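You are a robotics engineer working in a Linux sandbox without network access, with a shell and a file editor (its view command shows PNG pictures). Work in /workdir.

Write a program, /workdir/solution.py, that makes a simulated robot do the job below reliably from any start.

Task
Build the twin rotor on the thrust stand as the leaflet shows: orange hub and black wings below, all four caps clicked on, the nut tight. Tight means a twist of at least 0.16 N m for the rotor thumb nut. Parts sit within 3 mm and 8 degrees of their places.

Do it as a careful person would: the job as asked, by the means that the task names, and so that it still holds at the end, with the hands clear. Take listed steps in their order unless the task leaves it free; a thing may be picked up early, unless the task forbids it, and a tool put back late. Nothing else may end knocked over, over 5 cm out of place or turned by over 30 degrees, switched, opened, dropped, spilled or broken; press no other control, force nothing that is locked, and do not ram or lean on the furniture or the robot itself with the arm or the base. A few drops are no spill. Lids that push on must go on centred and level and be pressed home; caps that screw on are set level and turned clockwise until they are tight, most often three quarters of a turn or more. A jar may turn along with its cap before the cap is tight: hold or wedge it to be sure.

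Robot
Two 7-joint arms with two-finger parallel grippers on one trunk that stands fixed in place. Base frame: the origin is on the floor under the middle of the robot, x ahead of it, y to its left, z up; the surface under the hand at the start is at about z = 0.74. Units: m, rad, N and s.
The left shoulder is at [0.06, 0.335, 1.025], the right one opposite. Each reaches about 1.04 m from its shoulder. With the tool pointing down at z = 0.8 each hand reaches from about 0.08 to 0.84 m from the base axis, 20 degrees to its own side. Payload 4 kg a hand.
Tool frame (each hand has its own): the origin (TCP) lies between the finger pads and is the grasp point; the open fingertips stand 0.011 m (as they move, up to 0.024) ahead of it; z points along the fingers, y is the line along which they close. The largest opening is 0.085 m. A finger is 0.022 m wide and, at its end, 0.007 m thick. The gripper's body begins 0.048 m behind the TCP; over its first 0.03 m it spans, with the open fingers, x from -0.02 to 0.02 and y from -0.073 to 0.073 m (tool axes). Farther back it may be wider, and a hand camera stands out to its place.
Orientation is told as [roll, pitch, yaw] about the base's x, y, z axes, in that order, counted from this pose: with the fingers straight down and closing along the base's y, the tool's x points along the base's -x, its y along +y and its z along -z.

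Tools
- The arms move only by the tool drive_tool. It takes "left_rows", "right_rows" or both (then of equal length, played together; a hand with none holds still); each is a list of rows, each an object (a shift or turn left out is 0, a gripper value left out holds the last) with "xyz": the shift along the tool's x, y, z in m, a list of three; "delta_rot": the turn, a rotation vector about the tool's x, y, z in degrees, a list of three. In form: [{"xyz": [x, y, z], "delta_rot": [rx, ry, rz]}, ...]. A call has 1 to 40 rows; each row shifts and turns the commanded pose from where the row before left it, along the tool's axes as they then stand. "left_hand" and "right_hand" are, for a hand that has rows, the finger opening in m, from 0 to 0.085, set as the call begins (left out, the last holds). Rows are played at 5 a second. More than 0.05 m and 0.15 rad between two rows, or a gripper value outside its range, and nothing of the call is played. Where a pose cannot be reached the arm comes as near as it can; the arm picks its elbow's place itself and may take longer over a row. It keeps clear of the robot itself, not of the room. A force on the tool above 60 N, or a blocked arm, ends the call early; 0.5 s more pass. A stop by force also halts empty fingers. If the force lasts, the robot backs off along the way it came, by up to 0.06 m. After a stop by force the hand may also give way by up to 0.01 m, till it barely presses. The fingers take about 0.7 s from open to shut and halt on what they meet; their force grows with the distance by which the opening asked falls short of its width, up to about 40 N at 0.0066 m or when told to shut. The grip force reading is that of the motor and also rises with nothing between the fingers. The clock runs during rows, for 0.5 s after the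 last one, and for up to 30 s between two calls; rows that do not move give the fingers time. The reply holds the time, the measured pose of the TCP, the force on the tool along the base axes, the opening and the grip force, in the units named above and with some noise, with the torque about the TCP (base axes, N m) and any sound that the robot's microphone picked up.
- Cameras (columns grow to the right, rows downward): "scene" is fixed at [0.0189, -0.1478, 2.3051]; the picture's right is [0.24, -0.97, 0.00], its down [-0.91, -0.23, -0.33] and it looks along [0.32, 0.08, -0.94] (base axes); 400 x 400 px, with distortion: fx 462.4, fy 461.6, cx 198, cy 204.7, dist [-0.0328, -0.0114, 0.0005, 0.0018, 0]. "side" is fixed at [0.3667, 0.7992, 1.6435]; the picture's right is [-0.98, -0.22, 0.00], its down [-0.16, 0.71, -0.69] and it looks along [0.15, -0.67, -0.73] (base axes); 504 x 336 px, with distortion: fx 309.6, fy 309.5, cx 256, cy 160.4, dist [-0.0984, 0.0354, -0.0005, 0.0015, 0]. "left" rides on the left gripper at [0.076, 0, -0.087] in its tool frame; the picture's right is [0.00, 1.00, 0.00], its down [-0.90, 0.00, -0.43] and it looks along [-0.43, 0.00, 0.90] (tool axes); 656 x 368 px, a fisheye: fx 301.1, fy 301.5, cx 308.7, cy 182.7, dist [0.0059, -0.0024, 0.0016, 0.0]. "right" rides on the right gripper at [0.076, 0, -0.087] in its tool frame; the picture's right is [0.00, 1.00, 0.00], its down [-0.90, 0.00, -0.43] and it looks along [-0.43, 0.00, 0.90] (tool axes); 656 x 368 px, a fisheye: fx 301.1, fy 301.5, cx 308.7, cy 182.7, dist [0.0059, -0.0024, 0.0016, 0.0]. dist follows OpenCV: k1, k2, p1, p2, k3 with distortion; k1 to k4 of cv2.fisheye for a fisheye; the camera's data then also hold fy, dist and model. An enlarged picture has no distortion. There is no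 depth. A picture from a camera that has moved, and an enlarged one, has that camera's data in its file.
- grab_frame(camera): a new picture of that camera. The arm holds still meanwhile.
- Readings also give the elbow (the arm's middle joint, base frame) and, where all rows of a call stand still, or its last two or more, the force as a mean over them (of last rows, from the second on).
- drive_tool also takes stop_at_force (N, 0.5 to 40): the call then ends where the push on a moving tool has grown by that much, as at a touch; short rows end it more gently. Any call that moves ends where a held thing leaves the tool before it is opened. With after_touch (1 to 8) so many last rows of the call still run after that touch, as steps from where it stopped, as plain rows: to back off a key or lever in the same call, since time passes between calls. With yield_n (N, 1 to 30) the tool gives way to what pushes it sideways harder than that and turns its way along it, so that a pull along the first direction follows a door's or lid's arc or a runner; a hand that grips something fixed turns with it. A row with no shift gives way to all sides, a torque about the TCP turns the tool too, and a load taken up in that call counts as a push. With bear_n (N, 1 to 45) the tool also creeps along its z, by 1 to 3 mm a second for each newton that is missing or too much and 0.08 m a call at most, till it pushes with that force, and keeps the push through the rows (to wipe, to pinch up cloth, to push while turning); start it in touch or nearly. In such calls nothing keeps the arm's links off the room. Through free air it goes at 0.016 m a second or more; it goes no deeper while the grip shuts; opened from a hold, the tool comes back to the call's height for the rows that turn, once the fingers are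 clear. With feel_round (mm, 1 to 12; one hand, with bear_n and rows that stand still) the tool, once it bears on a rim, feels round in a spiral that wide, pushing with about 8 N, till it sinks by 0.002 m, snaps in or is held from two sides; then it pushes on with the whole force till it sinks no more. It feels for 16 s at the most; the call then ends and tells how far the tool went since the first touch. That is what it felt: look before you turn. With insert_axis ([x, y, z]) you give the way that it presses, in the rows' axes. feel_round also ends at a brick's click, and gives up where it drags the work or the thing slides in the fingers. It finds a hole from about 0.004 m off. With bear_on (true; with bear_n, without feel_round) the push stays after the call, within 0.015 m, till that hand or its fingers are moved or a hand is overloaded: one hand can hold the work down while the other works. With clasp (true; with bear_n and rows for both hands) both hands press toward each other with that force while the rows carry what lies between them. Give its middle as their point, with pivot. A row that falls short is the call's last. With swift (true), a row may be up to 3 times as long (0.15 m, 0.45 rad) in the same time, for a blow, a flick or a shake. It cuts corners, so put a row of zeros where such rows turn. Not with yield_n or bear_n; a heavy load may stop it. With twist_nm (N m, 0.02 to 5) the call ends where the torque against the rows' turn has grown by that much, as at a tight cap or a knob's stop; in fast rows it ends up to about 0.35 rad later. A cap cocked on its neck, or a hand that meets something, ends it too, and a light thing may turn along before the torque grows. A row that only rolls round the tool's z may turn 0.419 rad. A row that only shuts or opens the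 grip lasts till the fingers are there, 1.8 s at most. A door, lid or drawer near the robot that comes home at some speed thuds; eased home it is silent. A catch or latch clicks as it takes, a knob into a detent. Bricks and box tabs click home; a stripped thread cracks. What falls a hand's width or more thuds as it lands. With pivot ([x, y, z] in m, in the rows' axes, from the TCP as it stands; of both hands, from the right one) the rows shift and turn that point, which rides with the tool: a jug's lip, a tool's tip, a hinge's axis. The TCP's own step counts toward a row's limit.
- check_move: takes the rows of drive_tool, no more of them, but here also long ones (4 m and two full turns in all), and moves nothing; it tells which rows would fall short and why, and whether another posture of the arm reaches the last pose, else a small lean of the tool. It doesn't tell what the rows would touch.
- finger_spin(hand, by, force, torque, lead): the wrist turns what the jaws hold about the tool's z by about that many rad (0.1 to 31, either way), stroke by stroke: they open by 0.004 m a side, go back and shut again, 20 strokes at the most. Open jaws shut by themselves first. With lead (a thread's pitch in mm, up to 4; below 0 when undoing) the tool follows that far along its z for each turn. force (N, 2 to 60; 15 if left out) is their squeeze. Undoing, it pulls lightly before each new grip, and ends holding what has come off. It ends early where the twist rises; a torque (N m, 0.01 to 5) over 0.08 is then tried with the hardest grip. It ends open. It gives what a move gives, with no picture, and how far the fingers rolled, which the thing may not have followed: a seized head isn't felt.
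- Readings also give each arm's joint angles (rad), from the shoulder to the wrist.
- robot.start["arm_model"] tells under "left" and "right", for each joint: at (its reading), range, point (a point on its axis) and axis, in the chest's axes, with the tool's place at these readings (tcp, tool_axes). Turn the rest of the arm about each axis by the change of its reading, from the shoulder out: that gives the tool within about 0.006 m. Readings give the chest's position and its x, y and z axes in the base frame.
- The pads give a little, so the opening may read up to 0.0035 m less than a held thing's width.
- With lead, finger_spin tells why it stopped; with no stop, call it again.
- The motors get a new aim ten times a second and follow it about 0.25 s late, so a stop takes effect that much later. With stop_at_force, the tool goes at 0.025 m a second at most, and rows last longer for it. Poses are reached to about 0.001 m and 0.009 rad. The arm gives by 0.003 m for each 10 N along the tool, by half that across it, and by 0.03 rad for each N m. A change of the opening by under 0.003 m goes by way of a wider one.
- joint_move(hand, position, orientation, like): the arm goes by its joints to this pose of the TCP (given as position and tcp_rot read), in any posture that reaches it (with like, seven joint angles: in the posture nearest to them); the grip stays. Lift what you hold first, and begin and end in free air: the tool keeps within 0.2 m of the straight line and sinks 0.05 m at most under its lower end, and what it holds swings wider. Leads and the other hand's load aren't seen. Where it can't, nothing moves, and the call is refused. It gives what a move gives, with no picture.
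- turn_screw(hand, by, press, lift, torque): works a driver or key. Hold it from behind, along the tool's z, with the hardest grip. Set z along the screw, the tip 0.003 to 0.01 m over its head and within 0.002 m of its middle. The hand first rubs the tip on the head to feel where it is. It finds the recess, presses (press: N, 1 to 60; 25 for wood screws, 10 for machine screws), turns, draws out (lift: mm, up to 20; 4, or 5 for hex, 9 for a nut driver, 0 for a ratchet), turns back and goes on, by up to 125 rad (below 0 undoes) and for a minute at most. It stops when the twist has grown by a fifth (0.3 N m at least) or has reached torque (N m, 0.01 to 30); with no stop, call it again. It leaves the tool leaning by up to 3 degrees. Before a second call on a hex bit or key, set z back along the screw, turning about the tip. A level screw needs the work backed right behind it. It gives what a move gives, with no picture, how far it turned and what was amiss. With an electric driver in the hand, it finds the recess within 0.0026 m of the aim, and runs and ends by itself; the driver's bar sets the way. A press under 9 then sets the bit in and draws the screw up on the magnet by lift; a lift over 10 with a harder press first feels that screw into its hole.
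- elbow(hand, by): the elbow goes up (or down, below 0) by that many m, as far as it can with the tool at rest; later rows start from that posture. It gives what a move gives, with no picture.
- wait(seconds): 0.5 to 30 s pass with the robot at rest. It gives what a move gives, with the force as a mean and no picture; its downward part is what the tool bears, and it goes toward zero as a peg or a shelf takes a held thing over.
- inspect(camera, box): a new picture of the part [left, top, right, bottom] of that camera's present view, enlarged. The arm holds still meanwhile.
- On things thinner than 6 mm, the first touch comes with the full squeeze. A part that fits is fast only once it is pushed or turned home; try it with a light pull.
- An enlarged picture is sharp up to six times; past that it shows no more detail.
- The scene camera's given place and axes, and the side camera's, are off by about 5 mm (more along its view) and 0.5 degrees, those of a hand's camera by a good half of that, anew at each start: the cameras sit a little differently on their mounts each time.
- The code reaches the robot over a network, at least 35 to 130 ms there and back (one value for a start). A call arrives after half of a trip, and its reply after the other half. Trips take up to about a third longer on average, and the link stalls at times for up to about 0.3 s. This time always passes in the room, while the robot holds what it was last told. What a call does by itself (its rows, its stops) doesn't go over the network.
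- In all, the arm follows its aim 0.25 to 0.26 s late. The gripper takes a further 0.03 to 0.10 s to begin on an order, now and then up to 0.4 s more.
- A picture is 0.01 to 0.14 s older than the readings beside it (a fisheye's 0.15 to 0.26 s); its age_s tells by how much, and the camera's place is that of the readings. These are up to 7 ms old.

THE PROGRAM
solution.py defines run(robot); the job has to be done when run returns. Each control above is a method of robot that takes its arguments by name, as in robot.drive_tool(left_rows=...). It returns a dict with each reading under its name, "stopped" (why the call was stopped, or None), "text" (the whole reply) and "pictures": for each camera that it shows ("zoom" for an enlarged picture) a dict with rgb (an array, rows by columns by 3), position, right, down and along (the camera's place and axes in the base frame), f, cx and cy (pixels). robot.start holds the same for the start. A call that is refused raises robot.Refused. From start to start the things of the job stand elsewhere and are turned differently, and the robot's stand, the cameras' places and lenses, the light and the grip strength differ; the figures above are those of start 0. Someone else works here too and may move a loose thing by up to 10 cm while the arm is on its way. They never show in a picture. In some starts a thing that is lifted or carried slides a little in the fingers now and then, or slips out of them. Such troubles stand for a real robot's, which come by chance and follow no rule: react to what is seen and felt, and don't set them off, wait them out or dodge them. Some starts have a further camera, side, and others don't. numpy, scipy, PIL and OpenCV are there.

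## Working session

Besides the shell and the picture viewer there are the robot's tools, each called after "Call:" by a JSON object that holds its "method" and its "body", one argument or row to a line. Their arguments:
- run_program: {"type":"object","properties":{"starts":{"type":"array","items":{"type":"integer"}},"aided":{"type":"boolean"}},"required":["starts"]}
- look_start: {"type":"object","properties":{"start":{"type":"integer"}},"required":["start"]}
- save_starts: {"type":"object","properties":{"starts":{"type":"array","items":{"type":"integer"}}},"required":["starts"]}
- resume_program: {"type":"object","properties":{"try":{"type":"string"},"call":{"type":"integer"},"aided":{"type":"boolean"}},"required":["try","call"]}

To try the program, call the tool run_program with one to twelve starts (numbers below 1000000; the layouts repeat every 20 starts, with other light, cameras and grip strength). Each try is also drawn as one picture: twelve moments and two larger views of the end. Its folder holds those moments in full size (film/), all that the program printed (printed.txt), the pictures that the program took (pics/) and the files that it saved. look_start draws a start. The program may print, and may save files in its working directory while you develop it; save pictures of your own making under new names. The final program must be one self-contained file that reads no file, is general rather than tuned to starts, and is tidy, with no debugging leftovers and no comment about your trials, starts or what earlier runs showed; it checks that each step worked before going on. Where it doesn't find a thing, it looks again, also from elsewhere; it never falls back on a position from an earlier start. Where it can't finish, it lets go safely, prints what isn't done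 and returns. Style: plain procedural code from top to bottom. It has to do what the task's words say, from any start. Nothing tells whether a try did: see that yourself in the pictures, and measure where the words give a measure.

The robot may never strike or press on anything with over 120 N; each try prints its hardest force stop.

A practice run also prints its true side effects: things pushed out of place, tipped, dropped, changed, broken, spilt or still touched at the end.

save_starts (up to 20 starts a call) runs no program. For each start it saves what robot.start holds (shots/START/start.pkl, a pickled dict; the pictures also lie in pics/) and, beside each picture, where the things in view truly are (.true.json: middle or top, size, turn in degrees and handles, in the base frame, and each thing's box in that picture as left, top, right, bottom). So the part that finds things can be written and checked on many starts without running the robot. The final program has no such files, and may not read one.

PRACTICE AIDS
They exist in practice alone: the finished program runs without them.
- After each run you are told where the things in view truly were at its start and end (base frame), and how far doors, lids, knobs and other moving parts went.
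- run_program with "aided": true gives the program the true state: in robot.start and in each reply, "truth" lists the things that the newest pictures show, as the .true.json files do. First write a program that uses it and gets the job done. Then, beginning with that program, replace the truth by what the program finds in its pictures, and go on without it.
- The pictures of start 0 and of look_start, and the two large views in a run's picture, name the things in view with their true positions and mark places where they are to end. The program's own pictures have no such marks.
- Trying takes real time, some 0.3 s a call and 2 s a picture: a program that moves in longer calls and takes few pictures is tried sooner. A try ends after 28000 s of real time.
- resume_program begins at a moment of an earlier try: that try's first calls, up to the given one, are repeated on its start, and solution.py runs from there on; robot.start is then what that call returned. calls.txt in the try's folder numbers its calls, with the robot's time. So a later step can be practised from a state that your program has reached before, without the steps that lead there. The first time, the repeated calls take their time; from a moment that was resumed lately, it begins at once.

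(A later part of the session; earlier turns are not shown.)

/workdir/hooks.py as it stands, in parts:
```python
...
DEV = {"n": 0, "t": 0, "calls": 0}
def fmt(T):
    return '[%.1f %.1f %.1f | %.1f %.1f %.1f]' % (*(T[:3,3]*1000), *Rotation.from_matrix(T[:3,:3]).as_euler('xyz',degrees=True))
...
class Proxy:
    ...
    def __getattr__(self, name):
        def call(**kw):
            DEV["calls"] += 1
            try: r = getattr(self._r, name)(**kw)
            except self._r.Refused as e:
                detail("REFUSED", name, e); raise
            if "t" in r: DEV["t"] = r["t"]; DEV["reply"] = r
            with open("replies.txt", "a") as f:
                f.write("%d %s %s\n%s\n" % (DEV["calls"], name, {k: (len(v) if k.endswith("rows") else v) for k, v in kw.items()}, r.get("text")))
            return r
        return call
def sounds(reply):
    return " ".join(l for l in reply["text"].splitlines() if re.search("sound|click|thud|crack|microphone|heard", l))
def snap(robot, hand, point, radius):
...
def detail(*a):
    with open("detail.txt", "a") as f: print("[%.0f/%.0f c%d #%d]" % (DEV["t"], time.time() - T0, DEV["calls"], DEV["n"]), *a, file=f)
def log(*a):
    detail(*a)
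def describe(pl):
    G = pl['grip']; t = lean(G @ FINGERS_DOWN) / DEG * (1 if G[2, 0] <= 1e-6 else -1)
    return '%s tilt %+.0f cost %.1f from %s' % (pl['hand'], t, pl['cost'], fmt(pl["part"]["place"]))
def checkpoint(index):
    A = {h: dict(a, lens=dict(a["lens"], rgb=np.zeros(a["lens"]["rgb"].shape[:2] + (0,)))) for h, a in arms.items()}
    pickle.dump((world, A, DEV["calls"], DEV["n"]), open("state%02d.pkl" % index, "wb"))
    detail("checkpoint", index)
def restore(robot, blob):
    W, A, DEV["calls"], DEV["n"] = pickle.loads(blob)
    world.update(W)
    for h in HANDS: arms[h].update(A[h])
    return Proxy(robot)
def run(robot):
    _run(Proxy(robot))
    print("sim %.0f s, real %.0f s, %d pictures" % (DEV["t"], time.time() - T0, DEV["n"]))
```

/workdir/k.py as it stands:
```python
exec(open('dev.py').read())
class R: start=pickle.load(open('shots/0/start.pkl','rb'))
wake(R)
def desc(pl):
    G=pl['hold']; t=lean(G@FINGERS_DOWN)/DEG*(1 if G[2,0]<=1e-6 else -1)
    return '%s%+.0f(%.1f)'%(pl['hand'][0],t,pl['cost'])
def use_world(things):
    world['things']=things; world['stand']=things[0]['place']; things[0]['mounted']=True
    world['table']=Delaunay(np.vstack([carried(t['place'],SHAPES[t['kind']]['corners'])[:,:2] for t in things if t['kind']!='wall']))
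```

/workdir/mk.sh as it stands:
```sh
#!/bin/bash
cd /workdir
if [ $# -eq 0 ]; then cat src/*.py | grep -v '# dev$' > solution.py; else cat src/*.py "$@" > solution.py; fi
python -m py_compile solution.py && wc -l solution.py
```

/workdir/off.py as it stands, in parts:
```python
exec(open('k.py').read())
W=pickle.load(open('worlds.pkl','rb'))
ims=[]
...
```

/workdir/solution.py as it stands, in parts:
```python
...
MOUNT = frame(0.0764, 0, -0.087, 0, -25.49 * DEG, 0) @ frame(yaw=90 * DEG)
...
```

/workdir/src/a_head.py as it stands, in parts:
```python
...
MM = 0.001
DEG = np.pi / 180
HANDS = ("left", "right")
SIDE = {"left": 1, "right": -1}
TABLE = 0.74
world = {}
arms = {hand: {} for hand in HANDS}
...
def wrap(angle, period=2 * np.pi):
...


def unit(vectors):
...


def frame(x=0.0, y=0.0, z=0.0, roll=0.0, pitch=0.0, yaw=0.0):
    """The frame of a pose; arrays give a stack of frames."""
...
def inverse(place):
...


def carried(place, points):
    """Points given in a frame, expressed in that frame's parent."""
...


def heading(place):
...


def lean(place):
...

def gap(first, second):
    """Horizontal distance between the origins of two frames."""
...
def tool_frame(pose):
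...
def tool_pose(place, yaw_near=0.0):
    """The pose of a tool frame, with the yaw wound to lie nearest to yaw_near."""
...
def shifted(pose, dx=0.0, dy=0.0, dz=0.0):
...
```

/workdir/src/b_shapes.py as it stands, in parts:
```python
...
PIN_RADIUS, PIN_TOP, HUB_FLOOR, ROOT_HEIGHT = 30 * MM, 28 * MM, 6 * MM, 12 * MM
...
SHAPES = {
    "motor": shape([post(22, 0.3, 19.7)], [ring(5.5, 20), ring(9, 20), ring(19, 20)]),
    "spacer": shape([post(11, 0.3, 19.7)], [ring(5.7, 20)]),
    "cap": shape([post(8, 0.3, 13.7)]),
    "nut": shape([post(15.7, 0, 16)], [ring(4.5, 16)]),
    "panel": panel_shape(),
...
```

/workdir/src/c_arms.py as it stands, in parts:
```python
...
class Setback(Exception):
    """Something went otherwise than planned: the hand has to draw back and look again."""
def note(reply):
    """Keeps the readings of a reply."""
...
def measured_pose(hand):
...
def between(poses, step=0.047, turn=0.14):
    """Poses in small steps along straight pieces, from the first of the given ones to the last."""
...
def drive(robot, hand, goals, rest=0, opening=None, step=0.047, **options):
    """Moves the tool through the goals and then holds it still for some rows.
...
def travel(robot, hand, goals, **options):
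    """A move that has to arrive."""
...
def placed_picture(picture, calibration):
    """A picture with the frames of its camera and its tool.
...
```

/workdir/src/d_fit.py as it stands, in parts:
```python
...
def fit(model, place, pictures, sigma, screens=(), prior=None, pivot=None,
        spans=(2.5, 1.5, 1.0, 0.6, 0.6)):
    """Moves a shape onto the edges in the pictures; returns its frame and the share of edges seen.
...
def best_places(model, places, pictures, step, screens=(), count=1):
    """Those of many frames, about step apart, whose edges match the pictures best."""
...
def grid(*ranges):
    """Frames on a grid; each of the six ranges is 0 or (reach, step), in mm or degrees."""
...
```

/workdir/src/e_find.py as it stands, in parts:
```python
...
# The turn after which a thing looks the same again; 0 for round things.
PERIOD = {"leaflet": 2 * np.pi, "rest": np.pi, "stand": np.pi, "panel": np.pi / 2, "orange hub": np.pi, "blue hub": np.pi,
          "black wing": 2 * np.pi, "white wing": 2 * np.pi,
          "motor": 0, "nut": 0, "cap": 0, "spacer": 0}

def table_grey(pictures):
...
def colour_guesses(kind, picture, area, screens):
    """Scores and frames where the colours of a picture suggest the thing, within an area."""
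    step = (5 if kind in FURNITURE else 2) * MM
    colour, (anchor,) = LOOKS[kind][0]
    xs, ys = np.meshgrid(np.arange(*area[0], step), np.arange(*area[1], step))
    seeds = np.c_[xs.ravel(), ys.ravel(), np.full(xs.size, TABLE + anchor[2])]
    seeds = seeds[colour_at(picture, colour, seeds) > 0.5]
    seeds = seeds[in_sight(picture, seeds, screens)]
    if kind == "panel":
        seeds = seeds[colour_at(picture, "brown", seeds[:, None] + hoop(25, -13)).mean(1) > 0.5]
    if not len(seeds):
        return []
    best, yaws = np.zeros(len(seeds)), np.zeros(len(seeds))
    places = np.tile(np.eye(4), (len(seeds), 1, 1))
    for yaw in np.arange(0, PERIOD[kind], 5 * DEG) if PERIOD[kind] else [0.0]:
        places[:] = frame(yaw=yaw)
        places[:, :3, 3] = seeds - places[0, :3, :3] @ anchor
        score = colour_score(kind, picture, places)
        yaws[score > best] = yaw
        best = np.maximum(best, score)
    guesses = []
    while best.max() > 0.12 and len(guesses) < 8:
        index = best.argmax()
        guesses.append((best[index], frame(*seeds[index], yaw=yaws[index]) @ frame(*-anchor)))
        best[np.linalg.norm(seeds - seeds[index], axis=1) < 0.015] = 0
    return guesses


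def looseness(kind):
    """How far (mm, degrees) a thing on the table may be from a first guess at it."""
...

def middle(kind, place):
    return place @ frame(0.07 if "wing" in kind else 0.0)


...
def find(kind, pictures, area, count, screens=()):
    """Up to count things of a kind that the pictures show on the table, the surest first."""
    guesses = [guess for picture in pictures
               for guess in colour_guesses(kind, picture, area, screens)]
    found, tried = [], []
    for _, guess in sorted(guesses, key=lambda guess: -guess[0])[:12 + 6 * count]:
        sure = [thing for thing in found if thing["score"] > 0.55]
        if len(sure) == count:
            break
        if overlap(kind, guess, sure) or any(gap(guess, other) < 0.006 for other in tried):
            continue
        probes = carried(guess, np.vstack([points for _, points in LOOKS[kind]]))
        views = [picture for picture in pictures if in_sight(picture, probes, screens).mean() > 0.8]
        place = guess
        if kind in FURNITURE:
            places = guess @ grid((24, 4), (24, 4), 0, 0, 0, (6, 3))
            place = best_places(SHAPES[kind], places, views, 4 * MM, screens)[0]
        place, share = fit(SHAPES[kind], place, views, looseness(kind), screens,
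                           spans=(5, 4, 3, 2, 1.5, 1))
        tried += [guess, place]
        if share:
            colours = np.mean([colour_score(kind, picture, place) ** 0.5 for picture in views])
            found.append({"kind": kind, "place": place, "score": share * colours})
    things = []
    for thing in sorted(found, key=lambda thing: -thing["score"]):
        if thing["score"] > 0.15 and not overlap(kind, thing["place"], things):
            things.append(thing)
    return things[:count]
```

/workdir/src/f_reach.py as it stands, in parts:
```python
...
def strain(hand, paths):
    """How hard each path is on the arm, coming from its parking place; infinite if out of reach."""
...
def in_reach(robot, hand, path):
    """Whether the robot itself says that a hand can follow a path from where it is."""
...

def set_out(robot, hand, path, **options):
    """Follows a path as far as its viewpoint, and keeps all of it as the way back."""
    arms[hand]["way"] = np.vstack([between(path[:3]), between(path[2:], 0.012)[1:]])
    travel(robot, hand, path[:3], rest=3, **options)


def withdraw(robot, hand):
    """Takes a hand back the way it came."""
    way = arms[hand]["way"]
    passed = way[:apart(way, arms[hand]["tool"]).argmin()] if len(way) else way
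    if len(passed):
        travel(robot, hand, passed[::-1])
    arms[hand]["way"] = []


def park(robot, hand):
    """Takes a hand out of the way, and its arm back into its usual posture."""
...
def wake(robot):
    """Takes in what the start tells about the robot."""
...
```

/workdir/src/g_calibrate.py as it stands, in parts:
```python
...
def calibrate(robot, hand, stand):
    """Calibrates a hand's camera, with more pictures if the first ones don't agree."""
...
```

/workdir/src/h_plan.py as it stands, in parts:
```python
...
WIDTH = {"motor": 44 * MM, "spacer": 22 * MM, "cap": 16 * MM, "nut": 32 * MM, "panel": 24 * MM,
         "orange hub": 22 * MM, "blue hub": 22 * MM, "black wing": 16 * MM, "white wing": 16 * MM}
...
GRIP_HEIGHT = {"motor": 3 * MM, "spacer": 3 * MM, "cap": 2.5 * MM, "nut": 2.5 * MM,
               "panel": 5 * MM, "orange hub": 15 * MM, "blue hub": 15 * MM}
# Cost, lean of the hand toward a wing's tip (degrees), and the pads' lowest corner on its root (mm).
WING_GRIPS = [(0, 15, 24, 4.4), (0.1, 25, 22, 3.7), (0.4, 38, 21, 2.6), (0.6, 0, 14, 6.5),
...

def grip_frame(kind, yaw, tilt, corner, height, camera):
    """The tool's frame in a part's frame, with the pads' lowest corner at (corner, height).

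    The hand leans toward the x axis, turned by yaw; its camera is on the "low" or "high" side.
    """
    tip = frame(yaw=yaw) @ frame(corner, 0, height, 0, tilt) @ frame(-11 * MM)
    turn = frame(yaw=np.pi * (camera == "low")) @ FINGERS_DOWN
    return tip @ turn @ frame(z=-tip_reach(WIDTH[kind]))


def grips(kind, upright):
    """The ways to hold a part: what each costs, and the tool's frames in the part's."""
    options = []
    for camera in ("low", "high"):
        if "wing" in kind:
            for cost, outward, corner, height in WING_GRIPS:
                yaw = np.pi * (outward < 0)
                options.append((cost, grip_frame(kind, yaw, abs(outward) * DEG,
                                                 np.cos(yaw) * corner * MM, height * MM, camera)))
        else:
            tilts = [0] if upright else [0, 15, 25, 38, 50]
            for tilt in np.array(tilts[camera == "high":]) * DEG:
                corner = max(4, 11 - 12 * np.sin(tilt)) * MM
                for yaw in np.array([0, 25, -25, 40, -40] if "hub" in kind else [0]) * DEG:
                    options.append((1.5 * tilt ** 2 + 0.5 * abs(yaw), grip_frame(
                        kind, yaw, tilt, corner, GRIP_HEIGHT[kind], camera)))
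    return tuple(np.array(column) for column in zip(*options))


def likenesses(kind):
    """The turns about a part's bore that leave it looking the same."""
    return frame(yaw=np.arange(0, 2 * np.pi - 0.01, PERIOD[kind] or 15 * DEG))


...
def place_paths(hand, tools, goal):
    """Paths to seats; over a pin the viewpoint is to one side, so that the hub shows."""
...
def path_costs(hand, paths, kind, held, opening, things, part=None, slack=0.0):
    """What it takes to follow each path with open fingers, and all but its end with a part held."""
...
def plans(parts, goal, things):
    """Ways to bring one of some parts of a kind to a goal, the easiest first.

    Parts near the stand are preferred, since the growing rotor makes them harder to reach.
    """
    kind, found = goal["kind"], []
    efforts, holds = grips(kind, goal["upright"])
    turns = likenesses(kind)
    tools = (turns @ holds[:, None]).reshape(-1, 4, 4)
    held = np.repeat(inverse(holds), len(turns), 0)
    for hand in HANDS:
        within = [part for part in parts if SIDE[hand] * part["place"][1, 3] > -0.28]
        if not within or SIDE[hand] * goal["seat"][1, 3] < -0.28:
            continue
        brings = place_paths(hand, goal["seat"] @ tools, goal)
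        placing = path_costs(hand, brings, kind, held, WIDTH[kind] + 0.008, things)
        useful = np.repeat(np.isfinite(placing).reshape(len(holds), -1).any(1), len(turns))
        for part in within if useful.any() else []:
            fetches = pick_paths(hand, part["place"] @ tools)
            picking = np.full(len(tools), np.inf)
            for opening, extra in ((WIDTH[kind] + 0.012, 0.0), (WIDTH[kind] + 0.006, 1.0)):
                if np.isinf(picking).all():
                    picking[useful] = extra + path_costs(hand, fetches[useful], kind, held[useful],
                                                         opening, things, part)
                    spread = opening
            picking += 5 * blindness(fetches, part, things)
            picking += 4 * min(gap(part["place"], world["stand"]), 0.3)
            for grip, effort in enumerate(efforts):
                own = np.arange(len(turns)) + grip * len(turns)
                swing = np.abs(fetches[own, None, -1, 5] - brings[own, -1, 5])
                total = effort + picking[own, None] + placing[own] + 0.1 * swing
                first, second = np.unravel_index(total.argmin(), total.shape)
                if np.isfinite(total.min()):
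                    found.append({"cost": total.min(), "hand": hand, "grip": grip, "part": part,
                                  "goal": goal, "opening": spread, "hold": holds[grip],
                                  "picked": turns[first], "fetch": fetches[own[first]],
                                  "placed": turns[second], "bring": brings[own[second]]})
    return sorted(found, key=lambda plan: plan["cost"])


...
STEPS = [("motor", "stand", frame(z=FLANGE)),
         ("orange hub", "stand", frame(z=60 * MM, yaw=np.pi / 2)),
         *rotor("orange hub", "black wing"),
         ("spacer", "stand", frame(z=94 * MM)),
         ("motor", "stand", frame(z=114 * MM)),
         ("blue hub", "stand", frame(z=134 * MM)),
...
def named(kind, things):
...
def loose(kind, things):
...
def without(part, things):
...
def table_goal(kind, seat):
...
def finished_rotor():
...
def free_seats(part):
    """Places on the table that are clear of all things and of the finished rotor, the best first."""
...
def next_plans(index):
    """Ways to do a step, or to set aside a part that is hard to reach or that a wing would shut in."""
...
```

View /workdir/mont.png

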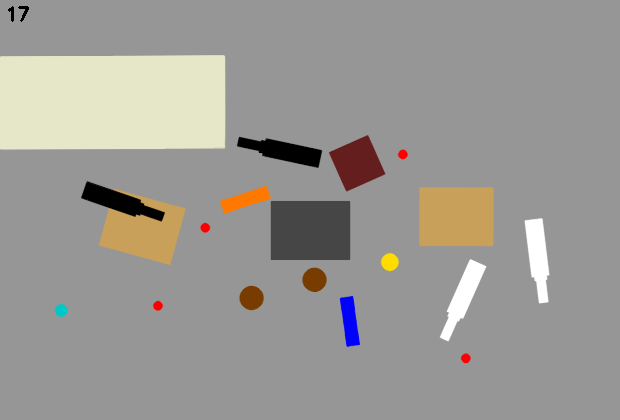

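```bash
cd /workdir && python - <<'EOF'
p='src/h_plan.py'; s=open(p).read()
a=s.index("# Cost, lean of the hand"); b=s.index("def grip_frame")
s=s[:a]+'''# Grips on a wing's root: cost, the hand's lean toward the tip and to the side (degrees), and the
# place of the pads' lowest corner (mm). Those from the seventh on don't fit between a hub's walls.
WING_GRIPS = [(0, 15, 0, 24, 4.4), (0.1, 25, 0, 22, 3.7), (0.4, 38, 0, 21, 2.6), (0.6, 0, 0, 14, 6.5),
              (0.9, -25, 0, 18.5, 3), (1.5, -15, 0, -6, 6.5), (0, 0, 0, 30, 3), (0.8, 0, 0, 4, 3),
              (0.8, 0, 8, 30, 4.6), (0.8, 0, -8, 30, 4.6), (1.6, 0, 15, 30, 6.5), (1.6, 0, -15, 30, 6.5)]


'''+s[b:]
a=s.index("def grips("); b=s.index("def likenesses")
s=s[:a]+'''def grips(kind, upright):
    """The ways to hold a part: their costs, and the tool's frames in the part's before and after
    the fingers shut. These differ where the pads roll a wing to lie flat against them."""
    options = []
    for camera in ("low", "high"):
        if "wing" in kind:
            for cost, outward, roll, corner, height in WING_GRIPS:
                yaw, tips = np.pi * (outward < 0), frame(z=height * MM)
                hold = grip_frame(kind, yaw, abs(outward) * DEG, np.cos(yaw) * corner * MM,
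                                  height * MM, camera)
                options.append((cost, tips @ frame(roll=roll * DEG) @ inverse(tips) @ hold, hold))
        else:
            for tilt in np.array(([0] if upright else [0, 15, 25, 38, 50])[camera == "high":]) * DEG:
                corner = max(4, 11 - 12 * np.sin(tilt)) * MM
                for yaw in np.array([0, 25, -25, 40, -40] if "hub" in kind else [0]) * DEG:
                    hold = grip_frame(kind, yaw, tilt, corner, GRIP_HEIGHT[kind], camera)
                    options.append((1.5 * tilt ** 2 + 0.5 * abs(yaw), hold, hold))
    return tuple(np.array(column) for column in zip(*options))


'''+s[b:]
s=s.replace('''    efforts, holds = grips(kind, goal["upright"])
    turns = likenesses(kind)
    tools = (turns @ holds[:, None]).reshape(-1, 4, 4)
''','''    efforts, grasps, holds = grips(kind, goal["upright"])
    turns = likenesses(kind)
    opened, shut = ((turns @ tools[:, None]).reshape(-1, 4, 4) for tools in (grasps, holds))
''').replace('goal["seat"] @ tools, goal)','goal["seat"] @ shut, goal)').replace('part["place"] @ tools)','part["place"] @ opened)').replace('np.full(len(tools), np.inf)','np.full(len(opened), np.inf)')
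s=s.replace('''"hold": holds[grip],
''','''"hold": holds[grip],
                                  "grasp": turns[first] @ grasps[grip],
''')
open(p,'w').write(s)

p='src/e_find.py'; s=open(p).read()
s=s.replace('''PERIOD = {"leaflet": 2 * np.pi, "rest": np.pi, "stand": np.pi, "panel": np.pi / 2, "orange hub": np.pi, "blue hub": np.pi,
          "black wing": 2 * np.pi, "white wing": 2 * np.pi,
          "motor": 0, "nut": 0, "cap": 0, "spacer": 0}''','''PERIOD = {"leaflet": 2 * np.pi, "rest": np.pi, "stand": np.pi, "panel": np.pi / 2,
          "orange hub": np.pi, "blue hub": np.pi, "black wing": 2 * np.pi, "white wing": 2 * np.pi,
          "motor": 0, "nut": 0, "cap": 0, "spacer": 0}''')
s=s.replace('''    for yaw in np.arange(0, PERIOD[kind], 5 * DEG) if PERIOD[kind] else [0.0]:
''','''    turns = (-25 * DEG, 26 * DEG) if kind == "leaflet" else (0, PERIOD[kind] or DEG)
    for yaw in np.arange(*turns, 5 * DEG):
''')
s=s.replace('''def middle(kind, place):''','''def unrolled(place, across=None):
    """A wing's frame turned about its root till its y axis lies along across, or else level."""
    across = np.cross([0, 0, 1], place[:3, 0]) if across is None else across
    across = unit(across * np.sign(across @ place[:3, 1]))
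    up = unit(np.cross(place[:3, 0], across))
    root = frame(0.015, 0, ROOT_HEIGHT / 2)
    result = place @ root
    result[:3, :3] = np.transpose([np.cross(across, up), across, up])
    return result @ inverse(root)


def middle(kind, place):''')
s=s.replace('''            found.append({"kind": kind, "place": place, "score": share * colours})
''','''            doubts = sum(other == kind and gap(place, where) < 0.008
                         for other, where in world["doubts"])
            found.append({"kind": kind, "place": unrolled(place) if "wing" in kind else place,
                          "score": share * colours * 0.7 ** doubts})
''')
s=s.replace('''    """Up to count things of a kind that the pictures show on the table, the surest first."""''','''    """Up to count things of a kind that the pictures show on the table, the surest first.

    A place counts for less where a close look has failed to show that kind before.
    """''')
s=s.replace('''    guesses = [guess for picture in pictures
               for guess in colour_guesses(kind, picture, area, screens)]
    found, tried''','''    guesses = [guess for picture in (pictures if count else [])
               for guess in colour_guesses(kind, picture, area, screens)]
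    found, tried''')
open(p,'w').write(s)
EOF
cat > src/i_stock.py <<'EOF'


# ---------------------------------------------------------------- taking stock

# Two rounds of viewpoints for the left hand, mirrored for the right: x, y, pitch and yaw (degrees).
VIEWPOINTS = [[(0.38, 0.40, 0, 90), (0.62, 0.40, 0, 90), (0.62, 0.10, 0, 90), (0.38, 0.10, 0, 90),
               (0.40, 0.25, -40, 25)],
              [(0.58, 0.50, 0, 180), (0.66, 0.12, 0, 180), (0.64, 0.28, 0, 270),
               (0.38, 0.28, 0, 270), (0.45, 0.02, 0, 270)]]


def survey(robot, viewpoints):
    """Wide pictures of the table, by one hand after the other."""
    pictures = []
    for hand, arm in arms.items():
        for x, y, pitch, yaw in viewpoints:
            pose = np.array([x, y * SIDE[hand], 1.07, 0, pitch * DEG, yaw * DEG * SIDE[hand]])
            drive(robot, hand, [pose], rest=2, opening=0.085)
            pictures.append(snap(robot, hand, (arm["tool"] @ MOUNT @ [0, 0, 1, 1])[:3], 1))
        if "grey" not in arm:
            arm["grey"] = table_grey(pictures[-len(viewpoints):-1])
        park(robot, hand)
    return pictures


def screens_of(things, extent="solids"):
    return [(SHAPES[thing["kind"]][extent], thing["place"]) for thing in things]


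def screens_near(thing):
    return screens_of(other for other in without(thing, world["things"])
                      if other["kind"] != "wall" and gap(other["place"], thing["place"]) < 0.3)


def find_stand(robot, pictures):
    """Finds the stand and calibrates both hand cameras on it; tells whether that worked."""
    world["things"] = find("stand", pictures, [(0.3, 0.85), (-0.3, 0.3)], 1)
    for hand in HANDS:
        calibrated = bool(world["things"]) and calibrate(robot, hand, world["things"][0]["place"])
        park(robot, hand)
        if not calibrated:
            return False
        log(hand, arms[hand]["calibration"] * 1000, fmt(arms[hand]["stand"]))  # dev
    x, y = np.mean([arm["stand"][:2, 3] for arm in arms.values()], 0)
    stand = world["stand"] = frame(x, y, TABLE, yaw=wrap(heading(arms["left"]["stand"]), np.pi))
    world["things"] = [{"kind": "stand", "place": stand, "mounted": True},
                       {"kind": "wall", "place": stand}]
    return True


def find_things(pictures):
    """Finds what lies round the stand; tells whether all parts still to go on are among it."""
    pictures = [placed_picture(shot, arms[shot["hand"]]["calibration"]) for shot in pictures]
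    x, y = world["stand"][:2, 3]
    area = [(x - 0.3, x + 0.39), (y - 0.65, y + 0.6)]
    mounted = [thing for thing in world["things"] if thing.get("mounted")]
    screens = screens_of(mounted, "bulk")
    leaflet = (loose("leaflet", world["things"])
               or find("leaflet", pictures, [(x + 0.05, x + 0.39), area[1]], 1, screens))
    screens += screens_of(leaflet)
    things = mounted + loose("wall", world["things"]) + leaflet
    things += find("rest", pictures, area, 2, screens)
    wanted = [kind for kind, _, _ in STEPS[len(mounted) - 1:]]
    for kind in dict.fromkeys(wanted):
        things += find(kind, pictures, area, wanted.count(kind), screens)
    world["things"] = things
    log("; ".join("%s %.2f %s" % (t["kind"], t["score"], (t["place"][:2, 3] * 1000).round()) for t in things if "score" in t and not t.get("mounted")))  # dev
    corners = [carried(thing["place"], SHAPES[thing["kind"]]["corners"])[:, :2]
               for thing in things if thing["kind"] != "wall" and thing.get("score", 1) > 0.4]
    world.setdefault("table", Delaunay(np.vstack(corners)))
    sure = [thing["kind"] for thing in things
            if not thing.get("mounted") and thing.get("score", 0) > 0.4]
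    return bool(leaflet) and all(sure.count(kind) == wanted.count(kind) for kind in wanted)


def take_stock(robot):
    """Finds all things anew, from further viewpoints if the first ones leave some out."""
    pictures = []
    for viewpoints in VIEWPOINTS:
        pictures += survey(robot, viewpoints)
        if ("stand" in world or find_stand(robot, pictures)) and find_things(pictures):
            return
    if "stand" not in world:
        raise Setback("the stand isn't to be seen")
EOF
cat > src/j_work.py <<'EOF'


# ---------------------------------------------------------------- picking up

def portrait(robot, hand, kind, place, margin=0.012):
    """A picture of a part and its close surroundings."""
    corners = SHAPES[kind]["corners"]
    return snap(robot, hand, carried(place, corners).mean(0),
                np.linalg.norm(np.ptp(corners, axis=0)) / 2 + margin)


def ending_in(path, tool):
    """A path shifted and turned from its viewpoint on, so that it ends in a tool frame."""
    return np.vstack([path[:2], path[2:] + tool_pose(tool, path[-1, 5]) - path[-1]])


def check_grip(hand, kind):
    if not -3.5 * MM < arms[hand]["width"] - WIDTH[kind] < 1.5 * MM:
        raise Setback(f"the fingers are {arms[hand]['width'] / MM:.1f} mm apart")


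def look_closely(robot, plan):
    """Goes to the viewpoint of a part and measures where it lies; a wing is seen twice."""
    hand, part, path = plan["hand"], plan["part"], plan["fetch"]
    kind, pictures = part["kind"], []
    if "wing" in kind:
        set_out(robot, hand, path, 2, opening=0.085)
        pictures.append(portrait(robot, hand, kind, part["place"]))
    set_out(robot, hand, path, 3, opening=plan["opening"], first=2 * len(pictures))
    pictures.append(portrait(robot, hand, kind, part["place"]))
    screens = screens_near(part)
    place, _ = fit(SHAPES[kind], part["place"], pictures, looseness(kind), screens,
                   spans=(4, 2.5, 1.5, 1, 0.6, 0.6))
    _, share = fit(SHAPES[kind], place, pictures[-1:], np.zeros(6), screens, spans=(0.6,))
    detail("   seen", fmt(place), "%.2f" % share, "moved", fmt(inverse(part["place"]) @ place))  # dev
    if share < 0.6 or gap(place, part["place"]) > 0.006:
        world["doubts"].append((kind, part["place"]))
        raise Setback("it isn't where it was")
    part["place"] = unrolled(place) if "wing" in kind else place


def pick_up(robot, plan):
    """Picks a part up; the arm's load then tells its frame in the tool's."""
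    hand, part = plan["hand"], plan["part"]
    kind, arm = part["kind"], arms[hand]
    look_closely(robot, plan)
    path = ending_in(plan["fetch"], part["place"] @ plan["grasp"])
    keep_way(hand, path)
    travel(robot, hand, np.vstack([between(path[2:4], 0.005), between(path[3:], 0.003)]),
           rest=1, stop_at_force=7)
    drive(robot, hand, [], rest=3, opening=0.0)
    detail("   shut", "%.1f" % (arm["width"] * 1000), arm["force"], DEV["reply"][hand + "_grip_force"], fmt(inverse(tool_frame(path[-1])) @ arm["tool"]))  # dev
    if abs(arm["width"] - WIDTH[kind] + MM) > 2.5 * MM:
        drive(robot, hand, [], rest=3, opening=plan["opening"])
        raise Setback("the fingers didn't get it")
    held = inverse(arm["tool"]) @ part["place"] @ plan["picked"]
    if "wing" in kind:
        held = unrolled(held, np.array([0.0, 1.0, 0.0]))
    held[1, 3] = 0.0
    arm["load"] = {"part": part, "held": held}
    world["things"] = without(part, world["things"])
    withdraw(robot, hand)
    check_grip(hand, kind)


# ---------------------------------------------------------------- measuring before a part goes on

def measure_held(picture, load):
    """Measures a part in the fingers; tells whether it has slid there."""
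    kind, tool = load["part"]["kind"], picture["tool"]
    model, expected = SHAPES[kind], tool @ load["held"]
    screens = screens_of(thing for thing in world["things"] if thing.get("mounted"))
    twist = 3 if PERIOD[kind] else 0
    if PERIOD[kind] and "wing" not in kind:
        expected = best_places(model, expected @ grid(0, 0, 0, 0, 0, (15, 1.5)), [picture], MM)[0]
    pads = frame(*(tool @ [0, 0, 0.012, 1])[:3], yaw=heading(tool @ frame(yaw=np.pi / 2)) - np.pi / 2)
    place, share = fit(model, expected, [picture], [0.25, 0.3, 0.25, 0.2, 0.2, twist], screens,
                       pivot=pads, spans=(1.5, 1, 0.6, 0.5))
    slides = pads @ grid((9, 1.5), 0, (9, 1.5), 0, (15, 3), 0) @ inverse(pads) @ expected
    slid, slid_share = max((fit(model, guess, [picture], [2, 0.3, 2, 0.5, 3, twist], screens,
                                pivot=pads, spans=(1.5, 1, 0.6, 0.5, 0.5))
                            for guess in [place, *best_places(model, slides, [picture], 1.5 * MM,
                                                              screens, 3)]),
                           key=lambda result: result[1])
    detail("   held", fmt(inverse(tool @ load["held"]) @ place), "%.2f" % share, "slid", fmt(inverse(tool @ load["held"]) @ slid), "%.2f" % slid_share)  # dev
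    change = inverse(place) @ slid
    has_slid = slid_share > share + 0.1 and (np.linalg.norm(change[:3, 3]) > 2 * MM
                                             or lean(change) > 2.5 * DEG)
    load["held"] = inverse(picture["reading"]) @ (slid if has_slid else place)
    if max(share, slid_share) < 0.4:
        raise Setback("it doesn't show in the fingers as it should")
    return has_slid


def turn_hub(hub, place):
    """Notes a new frame of a hub, which takes its wings and caps along."""
    change = place @ inverse(hub["place"])
    for thing in world["things"]:
        if thing is hub or thing.get("base") == hub["kind"]:
            thing["place"] = change @ thing["place"]


def measure_hub(picture, hub, screens=()):
    """Measures how far a hub has turned on the shaft."""
    model, screens = SHAPES[hub["kind"]], screens_near(hub) + list(screens)
    place = hub["place"].copy()
    place[:2, 3] = world["stand"][:2, 3]
    place = best_places(model, place @ grid(0, 0, 0, 0, 0, (18, 1.5)), [picture], MM, screens)[0]
    place, share = fit(model, place, [picture], [0.3, 0.3, 0.05, 0, 0, 2], screens,
                       spans=(1.5, 1, 0.6, 0.5))
    detail("   hub", fmt(inverse(world["stand"]) @ place), "%.2f" % share)  # dev
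    if share > 0.55:
        turn_hub(hub, place)


# ---------------------------------------------------------------- putting on and putting down

# Sideways shifts (mm) with which a part is tried again where it doesn't go on.
NUDGES = [(0, 0), (0, 0), (0.9, 0), (-0.9, 0), (0, 0.9), (0, -0.9)]


def load_frame(hand):
    return arms[hand]["tool"] @ arms[hand]["load"]["held"]


def height_over(hand, seat):
    return load_frame(hand)[2, 3] - seat[2, 3]


def pose_over(hand, seat, height):
    """The tool's pose that has its load at a height over a seat."""
    return shifted(tool_pose(seat @ inverse(arms[hand]["load"]["held"]), arms[hand]["aim"][5]),
                   dz=height)


def lower(robot, hand, seat, stages, force):
    """Lowers the load through stages of (height over its seat, step) until it bears with a force."""
    poses = [arms[hand]["aim"]]
    for height, step in stages:
        poses += list(between([poses[-1], pose_over(hand, seat, height)], step)[1:])
    reply = drive(robot, hand, poses[1:], stop_at_force=force)
    detail("   lower to %.1f:" % (stages[-1][0] * 1000), fmt(inverse(seat) @ load_frame(hand)), arms[hand]["force"], "STOP" if reply["stopped"] else "", sounds(reply))  # dev
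    check_grip(hand, arms[hand]["load"]["part"]["kind"])
    return reply


def slide_on(robot, hand, seat, rim):
    """Slides the load down its shaft or pin, slowly past each edge; returns the last reply."""
    narrow = rim - 0.022 if rim > 0.03 else rim - 0.004
    stages = [(rim + 0.002, 0.002), (narrow, 0.0012), (0.004, 0.005 if rim > 0.03 else 0.002),
              (-0.003, 0.0015)]
    for x, y in NUDGES:
        ahead = [stage for stage in stages if stage[0] < height_over(hand, seat)]
        reply = lower(robot, hand, seat @ frame(x * MM, y * MM), ahead, 10)
        if height_over(hand, seat) < 0.003:
            return reply
        travel(robot, hand, [shifted(arms[hand]["aim"], dz=0.004)], rest=1)
    return None


def click_on(robot, hand, seat, reply):
    """Presses a cap until it snaps onto its pin."""
    for force in (20, 35):
        if "snap" not in reply["text"]:
            reply = lower(robot, hand, seat, [(-0.0006 * force, 0.001)], force)
    if "snap" not in reply["text"] and height_over(hand, seat) > 0.001:
        raise Setback("it doesn't click on")


def screw_on(robot, hand, seat, rim):
    """Sets the nut on the thread and spins it down until it is tight."""
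    arm = arms[hand]
    lower(robot, hand, seat, [(rim + 0.002, 0.002), (rim - 0.005, 0.001)], 5)
    for _ in range(5):
        reply = note(robot.finger_spin(hand=hand, by=31, force=15, torque=0.3, lead=1.25))
        arm["aim"] = measured_pose(hand)
        detail("   spin", fmt(inverse(seat) @ load_frame(hand)), arm["force"], arm["width"], "\n      " + extra(reply))  # dev
        if height_over(hand, seat) < 0.002:
            break


def let_go(robot, hand, place, **marks):
    """Takes the push off the load, opens the fingers and notes where the part now is."""
    arm = arms[hand]
    part = arm["load"]["part"]
    if arm["force"][2] > 3:
        drive(robot, hand, [shifted(arm["aim"], dz=arm["tool"][2, 3] - arm["aim"][2])], rest=1)
    drive(robot, hand, [], rest=3, opening=WIDTH[part["kind"]] + 0.008)
    part.update(place=place, **marks)
    world["things"].append(part)
    arm["load"] = None


def bring_path(hand, goal, seat):
    """The path on which the load, as it is held, comes to a seat, and what that takes."""
    load = arms[hand]["load"]
    kind, held = load["part"]["kind"], load["held"][None]
    paths = place_paths(hand, seat @ inverse(held), goal)
    cost = path_costs(hand, paths, kind, held, WIDTH[kind] + 0.008, world["things"], slack=0.0015)
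    return paths[0], cost[0]


def put_on(robot, plan):
    """Puts the load on its shaft or pin and checks in a picture that it sits there."""
    hand, goal, path = plan["hand"], plan["goal"], plan["bring"]
    kind, load, base = goal["kind"], arms[hand]["load"], named(goal["base"], world["things"])
    local, on_hub = goal["local"] @ plan["placed"], "hub" in goal["base"]
    set_out(robot, hand, path, 3)
    for _ in range(2):
        check_grip(hand, kind)
        if on_hub:
            picture = snap(robot, hand, (load_frame(hand) + base["place"])[:3, 3] / 2, 0.07)
        else:
            picture = portrait(robot, hand, kind, load_frame(hand))
        has_slid = measure_held(picture, load)
        if on_hub:
            measure_hub(picture, base, [(SHAPES[kind]["solids"], load_frame(hand))])
        seat = base["place"] @ local
        if has_slid and np.isinf(bring_path(hand, goal, seat)[1]):
            raise Setback("it has slid too far in the fingers")
        path = ending_in(path, frame(z=0.002) @ seat @ inverse(load["held"]))
        keep_way(hand, path)
        travel(robot, hand, path[2:4], rest=1, step=0.012)
        if kind == "nut":
            screw_on(robot, hand, seat, goal["rim"])
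            break
        if reply := slide_on(robot, hand, seat, goal["rim"]):
            break
        travel(robot, hand, path[3:1:-1], rest=3, step=0.012)
    else:
        raise Setback("it doesn't go on")
    if kind == "cap":
        click_on(robot, hand, seat, reply)
    if on_hub:
        square_hub(robot, hand, base, local)
    let_go(robot, hand, base["place"] @ local, mounted=True, base=goal["base"])
    check_seated(robot, hand, load["part"], path[2] if on_hub else shifted(path[4], dz=0.035))


def square_hub(robot, hand, hub, local):
    """Turns a hub back to its place by the part that has just gone on its pin."""
    square = named(hub["kind"], finished_rotor())["place"]
    turn = wrap(heading(square) - heading(hub["place"]), np.pi)
    if abs(turn) > 1.5 * DEG:
        turn_hub(hub, hub["place"] @ frame(yaw=turn))
        seat = hub["place"] @ local
        travel(robot, hand, [pose_over(hand, seat, height_over(hand, seat))], rest=2, step=0.002)
        detail("   squared by %.1f" % (turn / DEG))  # dev


def check_seated(robot, hand, part, viewpoint):
    """Looks at a part that has been put on."""
    kind, seat = part["kind"], part["place"]
    rise = shifted(arms[hand]["aim"], dz=viewpoint[2] - arms[hand]["aim"][2])
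    travel(robot, hand, [rise, viewpoint], rest=3, step=0.012)
    picture = snap(robot, hand, seat[:3, 3] + [0, 0, 0.01], 0.07)
    if "hub" in kind or "hub" in part["base"]:
        measure_hub(picture, part if "hub" in kind else named(part["base"], world["things"]))
    sigma = [0.5, 0.5, 3, 0, 3 * ("wing" in kind), 3 * (PERIOD[kind] > 0)]
    place, share = fit(SHAPES[kind], part["place"], [picture], sigma, screens_near(part))
    detail("   after", fmt(inverse(part["place"]) @ place), "%.2f" % share)  # dev


def put_down(robot, hand, seat, path):
    """Sets the load down on the table."""
    set_out(robot, hand, path, 3)
    lower(robot, hand, seat, [(0.008, 0.004), (-0.004, 0.0015)], 4)
    let_go(robot, hand, load_frame(hand))


def unload(robot, hand):
    """Sets down what a hand still holds after a setback."""
    arm = arms[hand]
    if arm["load"] and arm["width"] < 0.004:
        arm["load"] = None
    for spot in free_seats(arm["load"]["part"]) if arm["load"] else []:
        goal, kind = table_goal(None, spot), arm["load"]["part"]["kind"]
        for seat in spot @ likenesses(kind)[::1 if PERIOD[kind] else 3]:
            path, cost = bring_path(hand, goal, seat)
            if cost < 3 and in_reach(robot, hand, path):
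                return put_down(robot, hand, seat, path)
    return None


# ---------------------------------------------------------------- the job

def steps_done():
    return sum("base" in thing for thing in world["things"])


def choose_plan(robot, failures):
    """The easiest way to go on that the arms can follow; ways that have failed count as harder."""
    options = next_plans(steps_done())
    options.sort(key=lambda plan: plan["cost"] + 0.6 * failures.count((plan["hand"], plan["grip"])))
    for plan in options[:12]:
        if all(in_reach(robot, plan["hand"], plan[path]) for path in ("fetch", "bring")):
            return plan
        detail("   not in reach", describe(plan), DEV["check"])  # dev
    raise Setback("no way to it is found")


def clear_hands(robot):
    for hand in HANDS:
        withdraw(robot, hand)
        unload(robot, hand)
        park(robot, hand)


def do_step(robot, look_first):
    """Puts on the next part, looking round again after each setback; tells whether it is on."""
    index, failures, plan = steps_done(), [], None
    while steps_done() == index and len(failures) < 7:
        try:
            if look_first:
                clear_hands(robot)
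                take_stock(robot)
            look_first, plan = False, None
            plan = choose_plan(robot, failures)
            log(plan["goal"]["kind"], describe(plan))  # dev
            pick_up(robot, plan)
            if plan["goal"]["base"] == "table":
                put_down(robot, plan["hand"], plan["goal"]["seat"] @ plan["placed"], plan["bring"])
            else:
                put_on(robot, plan)
            park(robot, plan["hand"])
        except (Setback, robot.Refused) as setback:
            print(f"{STEPS[index][0]}: {setback}")
            log("   SETBACK", setback)  # dev
            failures.append(plan and (plan["hand"], plan["grip"]))
            look_first = True
    return steps_done() > index


def build(robot, look_first=True):
    while steps_done() < len(STEPS):
        checkpoint(steps_done())  # dev
        if not do_step(robot, look_first):
            break
        look_first = False
    clear_hands(robot)
    if steps_done() < len(STEPS):
        print("Not done:", ", ".join(kind for kind, _, _ in STEPS[steps_done():]))


def run(robot):
    wake(robot)
    build(robot)
EOF
python - <<'EOF'
p='/workdir/src/f_reach.py'; s=open(p).read()
a=s.index('def set_out('); b=s.index('def withdraw(')
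s=s[:a]+'''def keep_way(hand, path):
    """Keeps a path as the way back, in short steps from its viewpoint on."""
    arms[hand]["way"] = np.vstack([between(path[:3]), between(path[2:], 0.012)[1:]])


def set_out(robot, hand, path, count, first=0, **options):
    """Follows the first poses of a path, and comes to rest."""
    keep_way(hand, path)
    travel(robot, hand, path[first:count], rest=3, **options)


'''+s[b:]
open(p,'w').write(s)
p='/workdir/hooks.py'; s=open(p).read()
s=s.replace('''G = pl['grip'];''','''G = pl['hold'];''').replace('''return '%s tilt %+.0f cost %.1f from %s' % (pl['hand'], t, pl['cost'], fmt(pl["part"]["place"]))''','''return '%s tilt %+.0f grip %d cost %.1f from %s to %s' % (pl['hand'], t, pl['grip'], pl['cost'], fmt(pl["part"]["place"]), pl['goal']['base'] if pl['goal']['base'] != 'table' else 'TABLE ' + fmt(pl['goal']['seat']))''')
s=s.replace('''            if "t" in r: DEV''','''            if name == "check_move": DEV["check"] = r["text"][:200]
            if "t" in r: DEV''')
s=s.replace('''def sounds(reply):''','''def extra(reply):
    return " / ".join(l for l in reply["text"].splitlines() if not re.match("t:|left_|right_|chest|(left|right) joints allow", l))
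def sounds(reply):''')
s=s.replace('''    for h in HANDS: arms[h].update(A[h])
''','''    for h in HANDS: arms[h].update(A[h])
    note(robot.start)
''')
s=s.replace('''    print("sim %.0f s''','''    print("steps %d" % steps_done(), "sim %.0f s''')
open(p,'w').write(s)
EOF
./mk.sh hooks.py; OMP_NUM_THREADS=1 timeout 500 python off.py 17 1; python - <<'EOF'
exec(open('/workdir/k.py').read())
for V in VIEWPOINTS:
  for h in HANDS:
    P=np.array([[x, y * SIDE[h], 1.07, 0, pitch * DEG, yaw * DEG * SIDE[h]] for x,y,pitch,yaw in V])
    print(h,[strain(h,P[None,:k+1]).round(2)[0] for k in range(len(P))])
EOF
```

```text
1769 solution.py
17 [0.61  0.073] 36s mmo:l+38(2.4) ohu:l+38(2.3) [ASIDE bwi l+0(3.6) [17 13]>[ -8 -24]] bwi:l-25(4.2) bwi:l+15(5.6) cca:l+25(2.7) cca:r+25(2.9) ssp:l-38(3.4) mmo:r+38(2.4) bhu:l-15(2.1) wwi:l-25(5.4) wwi:r+15(4.3) cca:l+0(3.2) cca:l-15(2.9) ppa:r-25(2.7) nnu:l+0(2.1)
1 [0.456 0.021] 36s mmo:r+38(3.0) ohu:r-38(3.0) [ASIDE cca r-15(1.7) [  1 -14]>[-13  21]] bwi:l+15(4.0) bwi:l+15(4.1) cca:l+25(2.7) cca:r+25(2.8) ssp:l-50(4.7) mmo:l+38(2.9) bhu:r+0(2.5) wwi:l+0(4.7) wwi:r-15(4.4) cca:r+15(3.9) cca:l+25(3.7) ppa:r-15(2.8) nnu:l+0(1.7)
left [np.float64(0.11), np.float64(0.32), np.float64(0.73), np.float64(0.73), np.float64(0.73)]
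right [np.float64(0.11), np.float64(0.32), np.float64(0.72), np.float64(0.72), np.float64(0.72)]
left [np.float64(0.25), np.float64(2.56), np.float64(2.56), np.float64(2.56), np.float64(2.56)]
right [np.float64(0.25), np.float64(2.53), np.float64(2.53), np.float64(2.53), np.float64(2.53)]
```

```bash
cd /workdir && sed -i 's/(0.66, 0.12, 0, 180), (0.64, 0.28, 0, 270)/(0.62, 0.12, 0, 180), (0.63, 0.28, 0, 270)/' src/i_stock.py && ./mk.sh hooks.py && python -m pyflakes solution.py 2>/dev/null | head
```

```text
1769 solution.py
```

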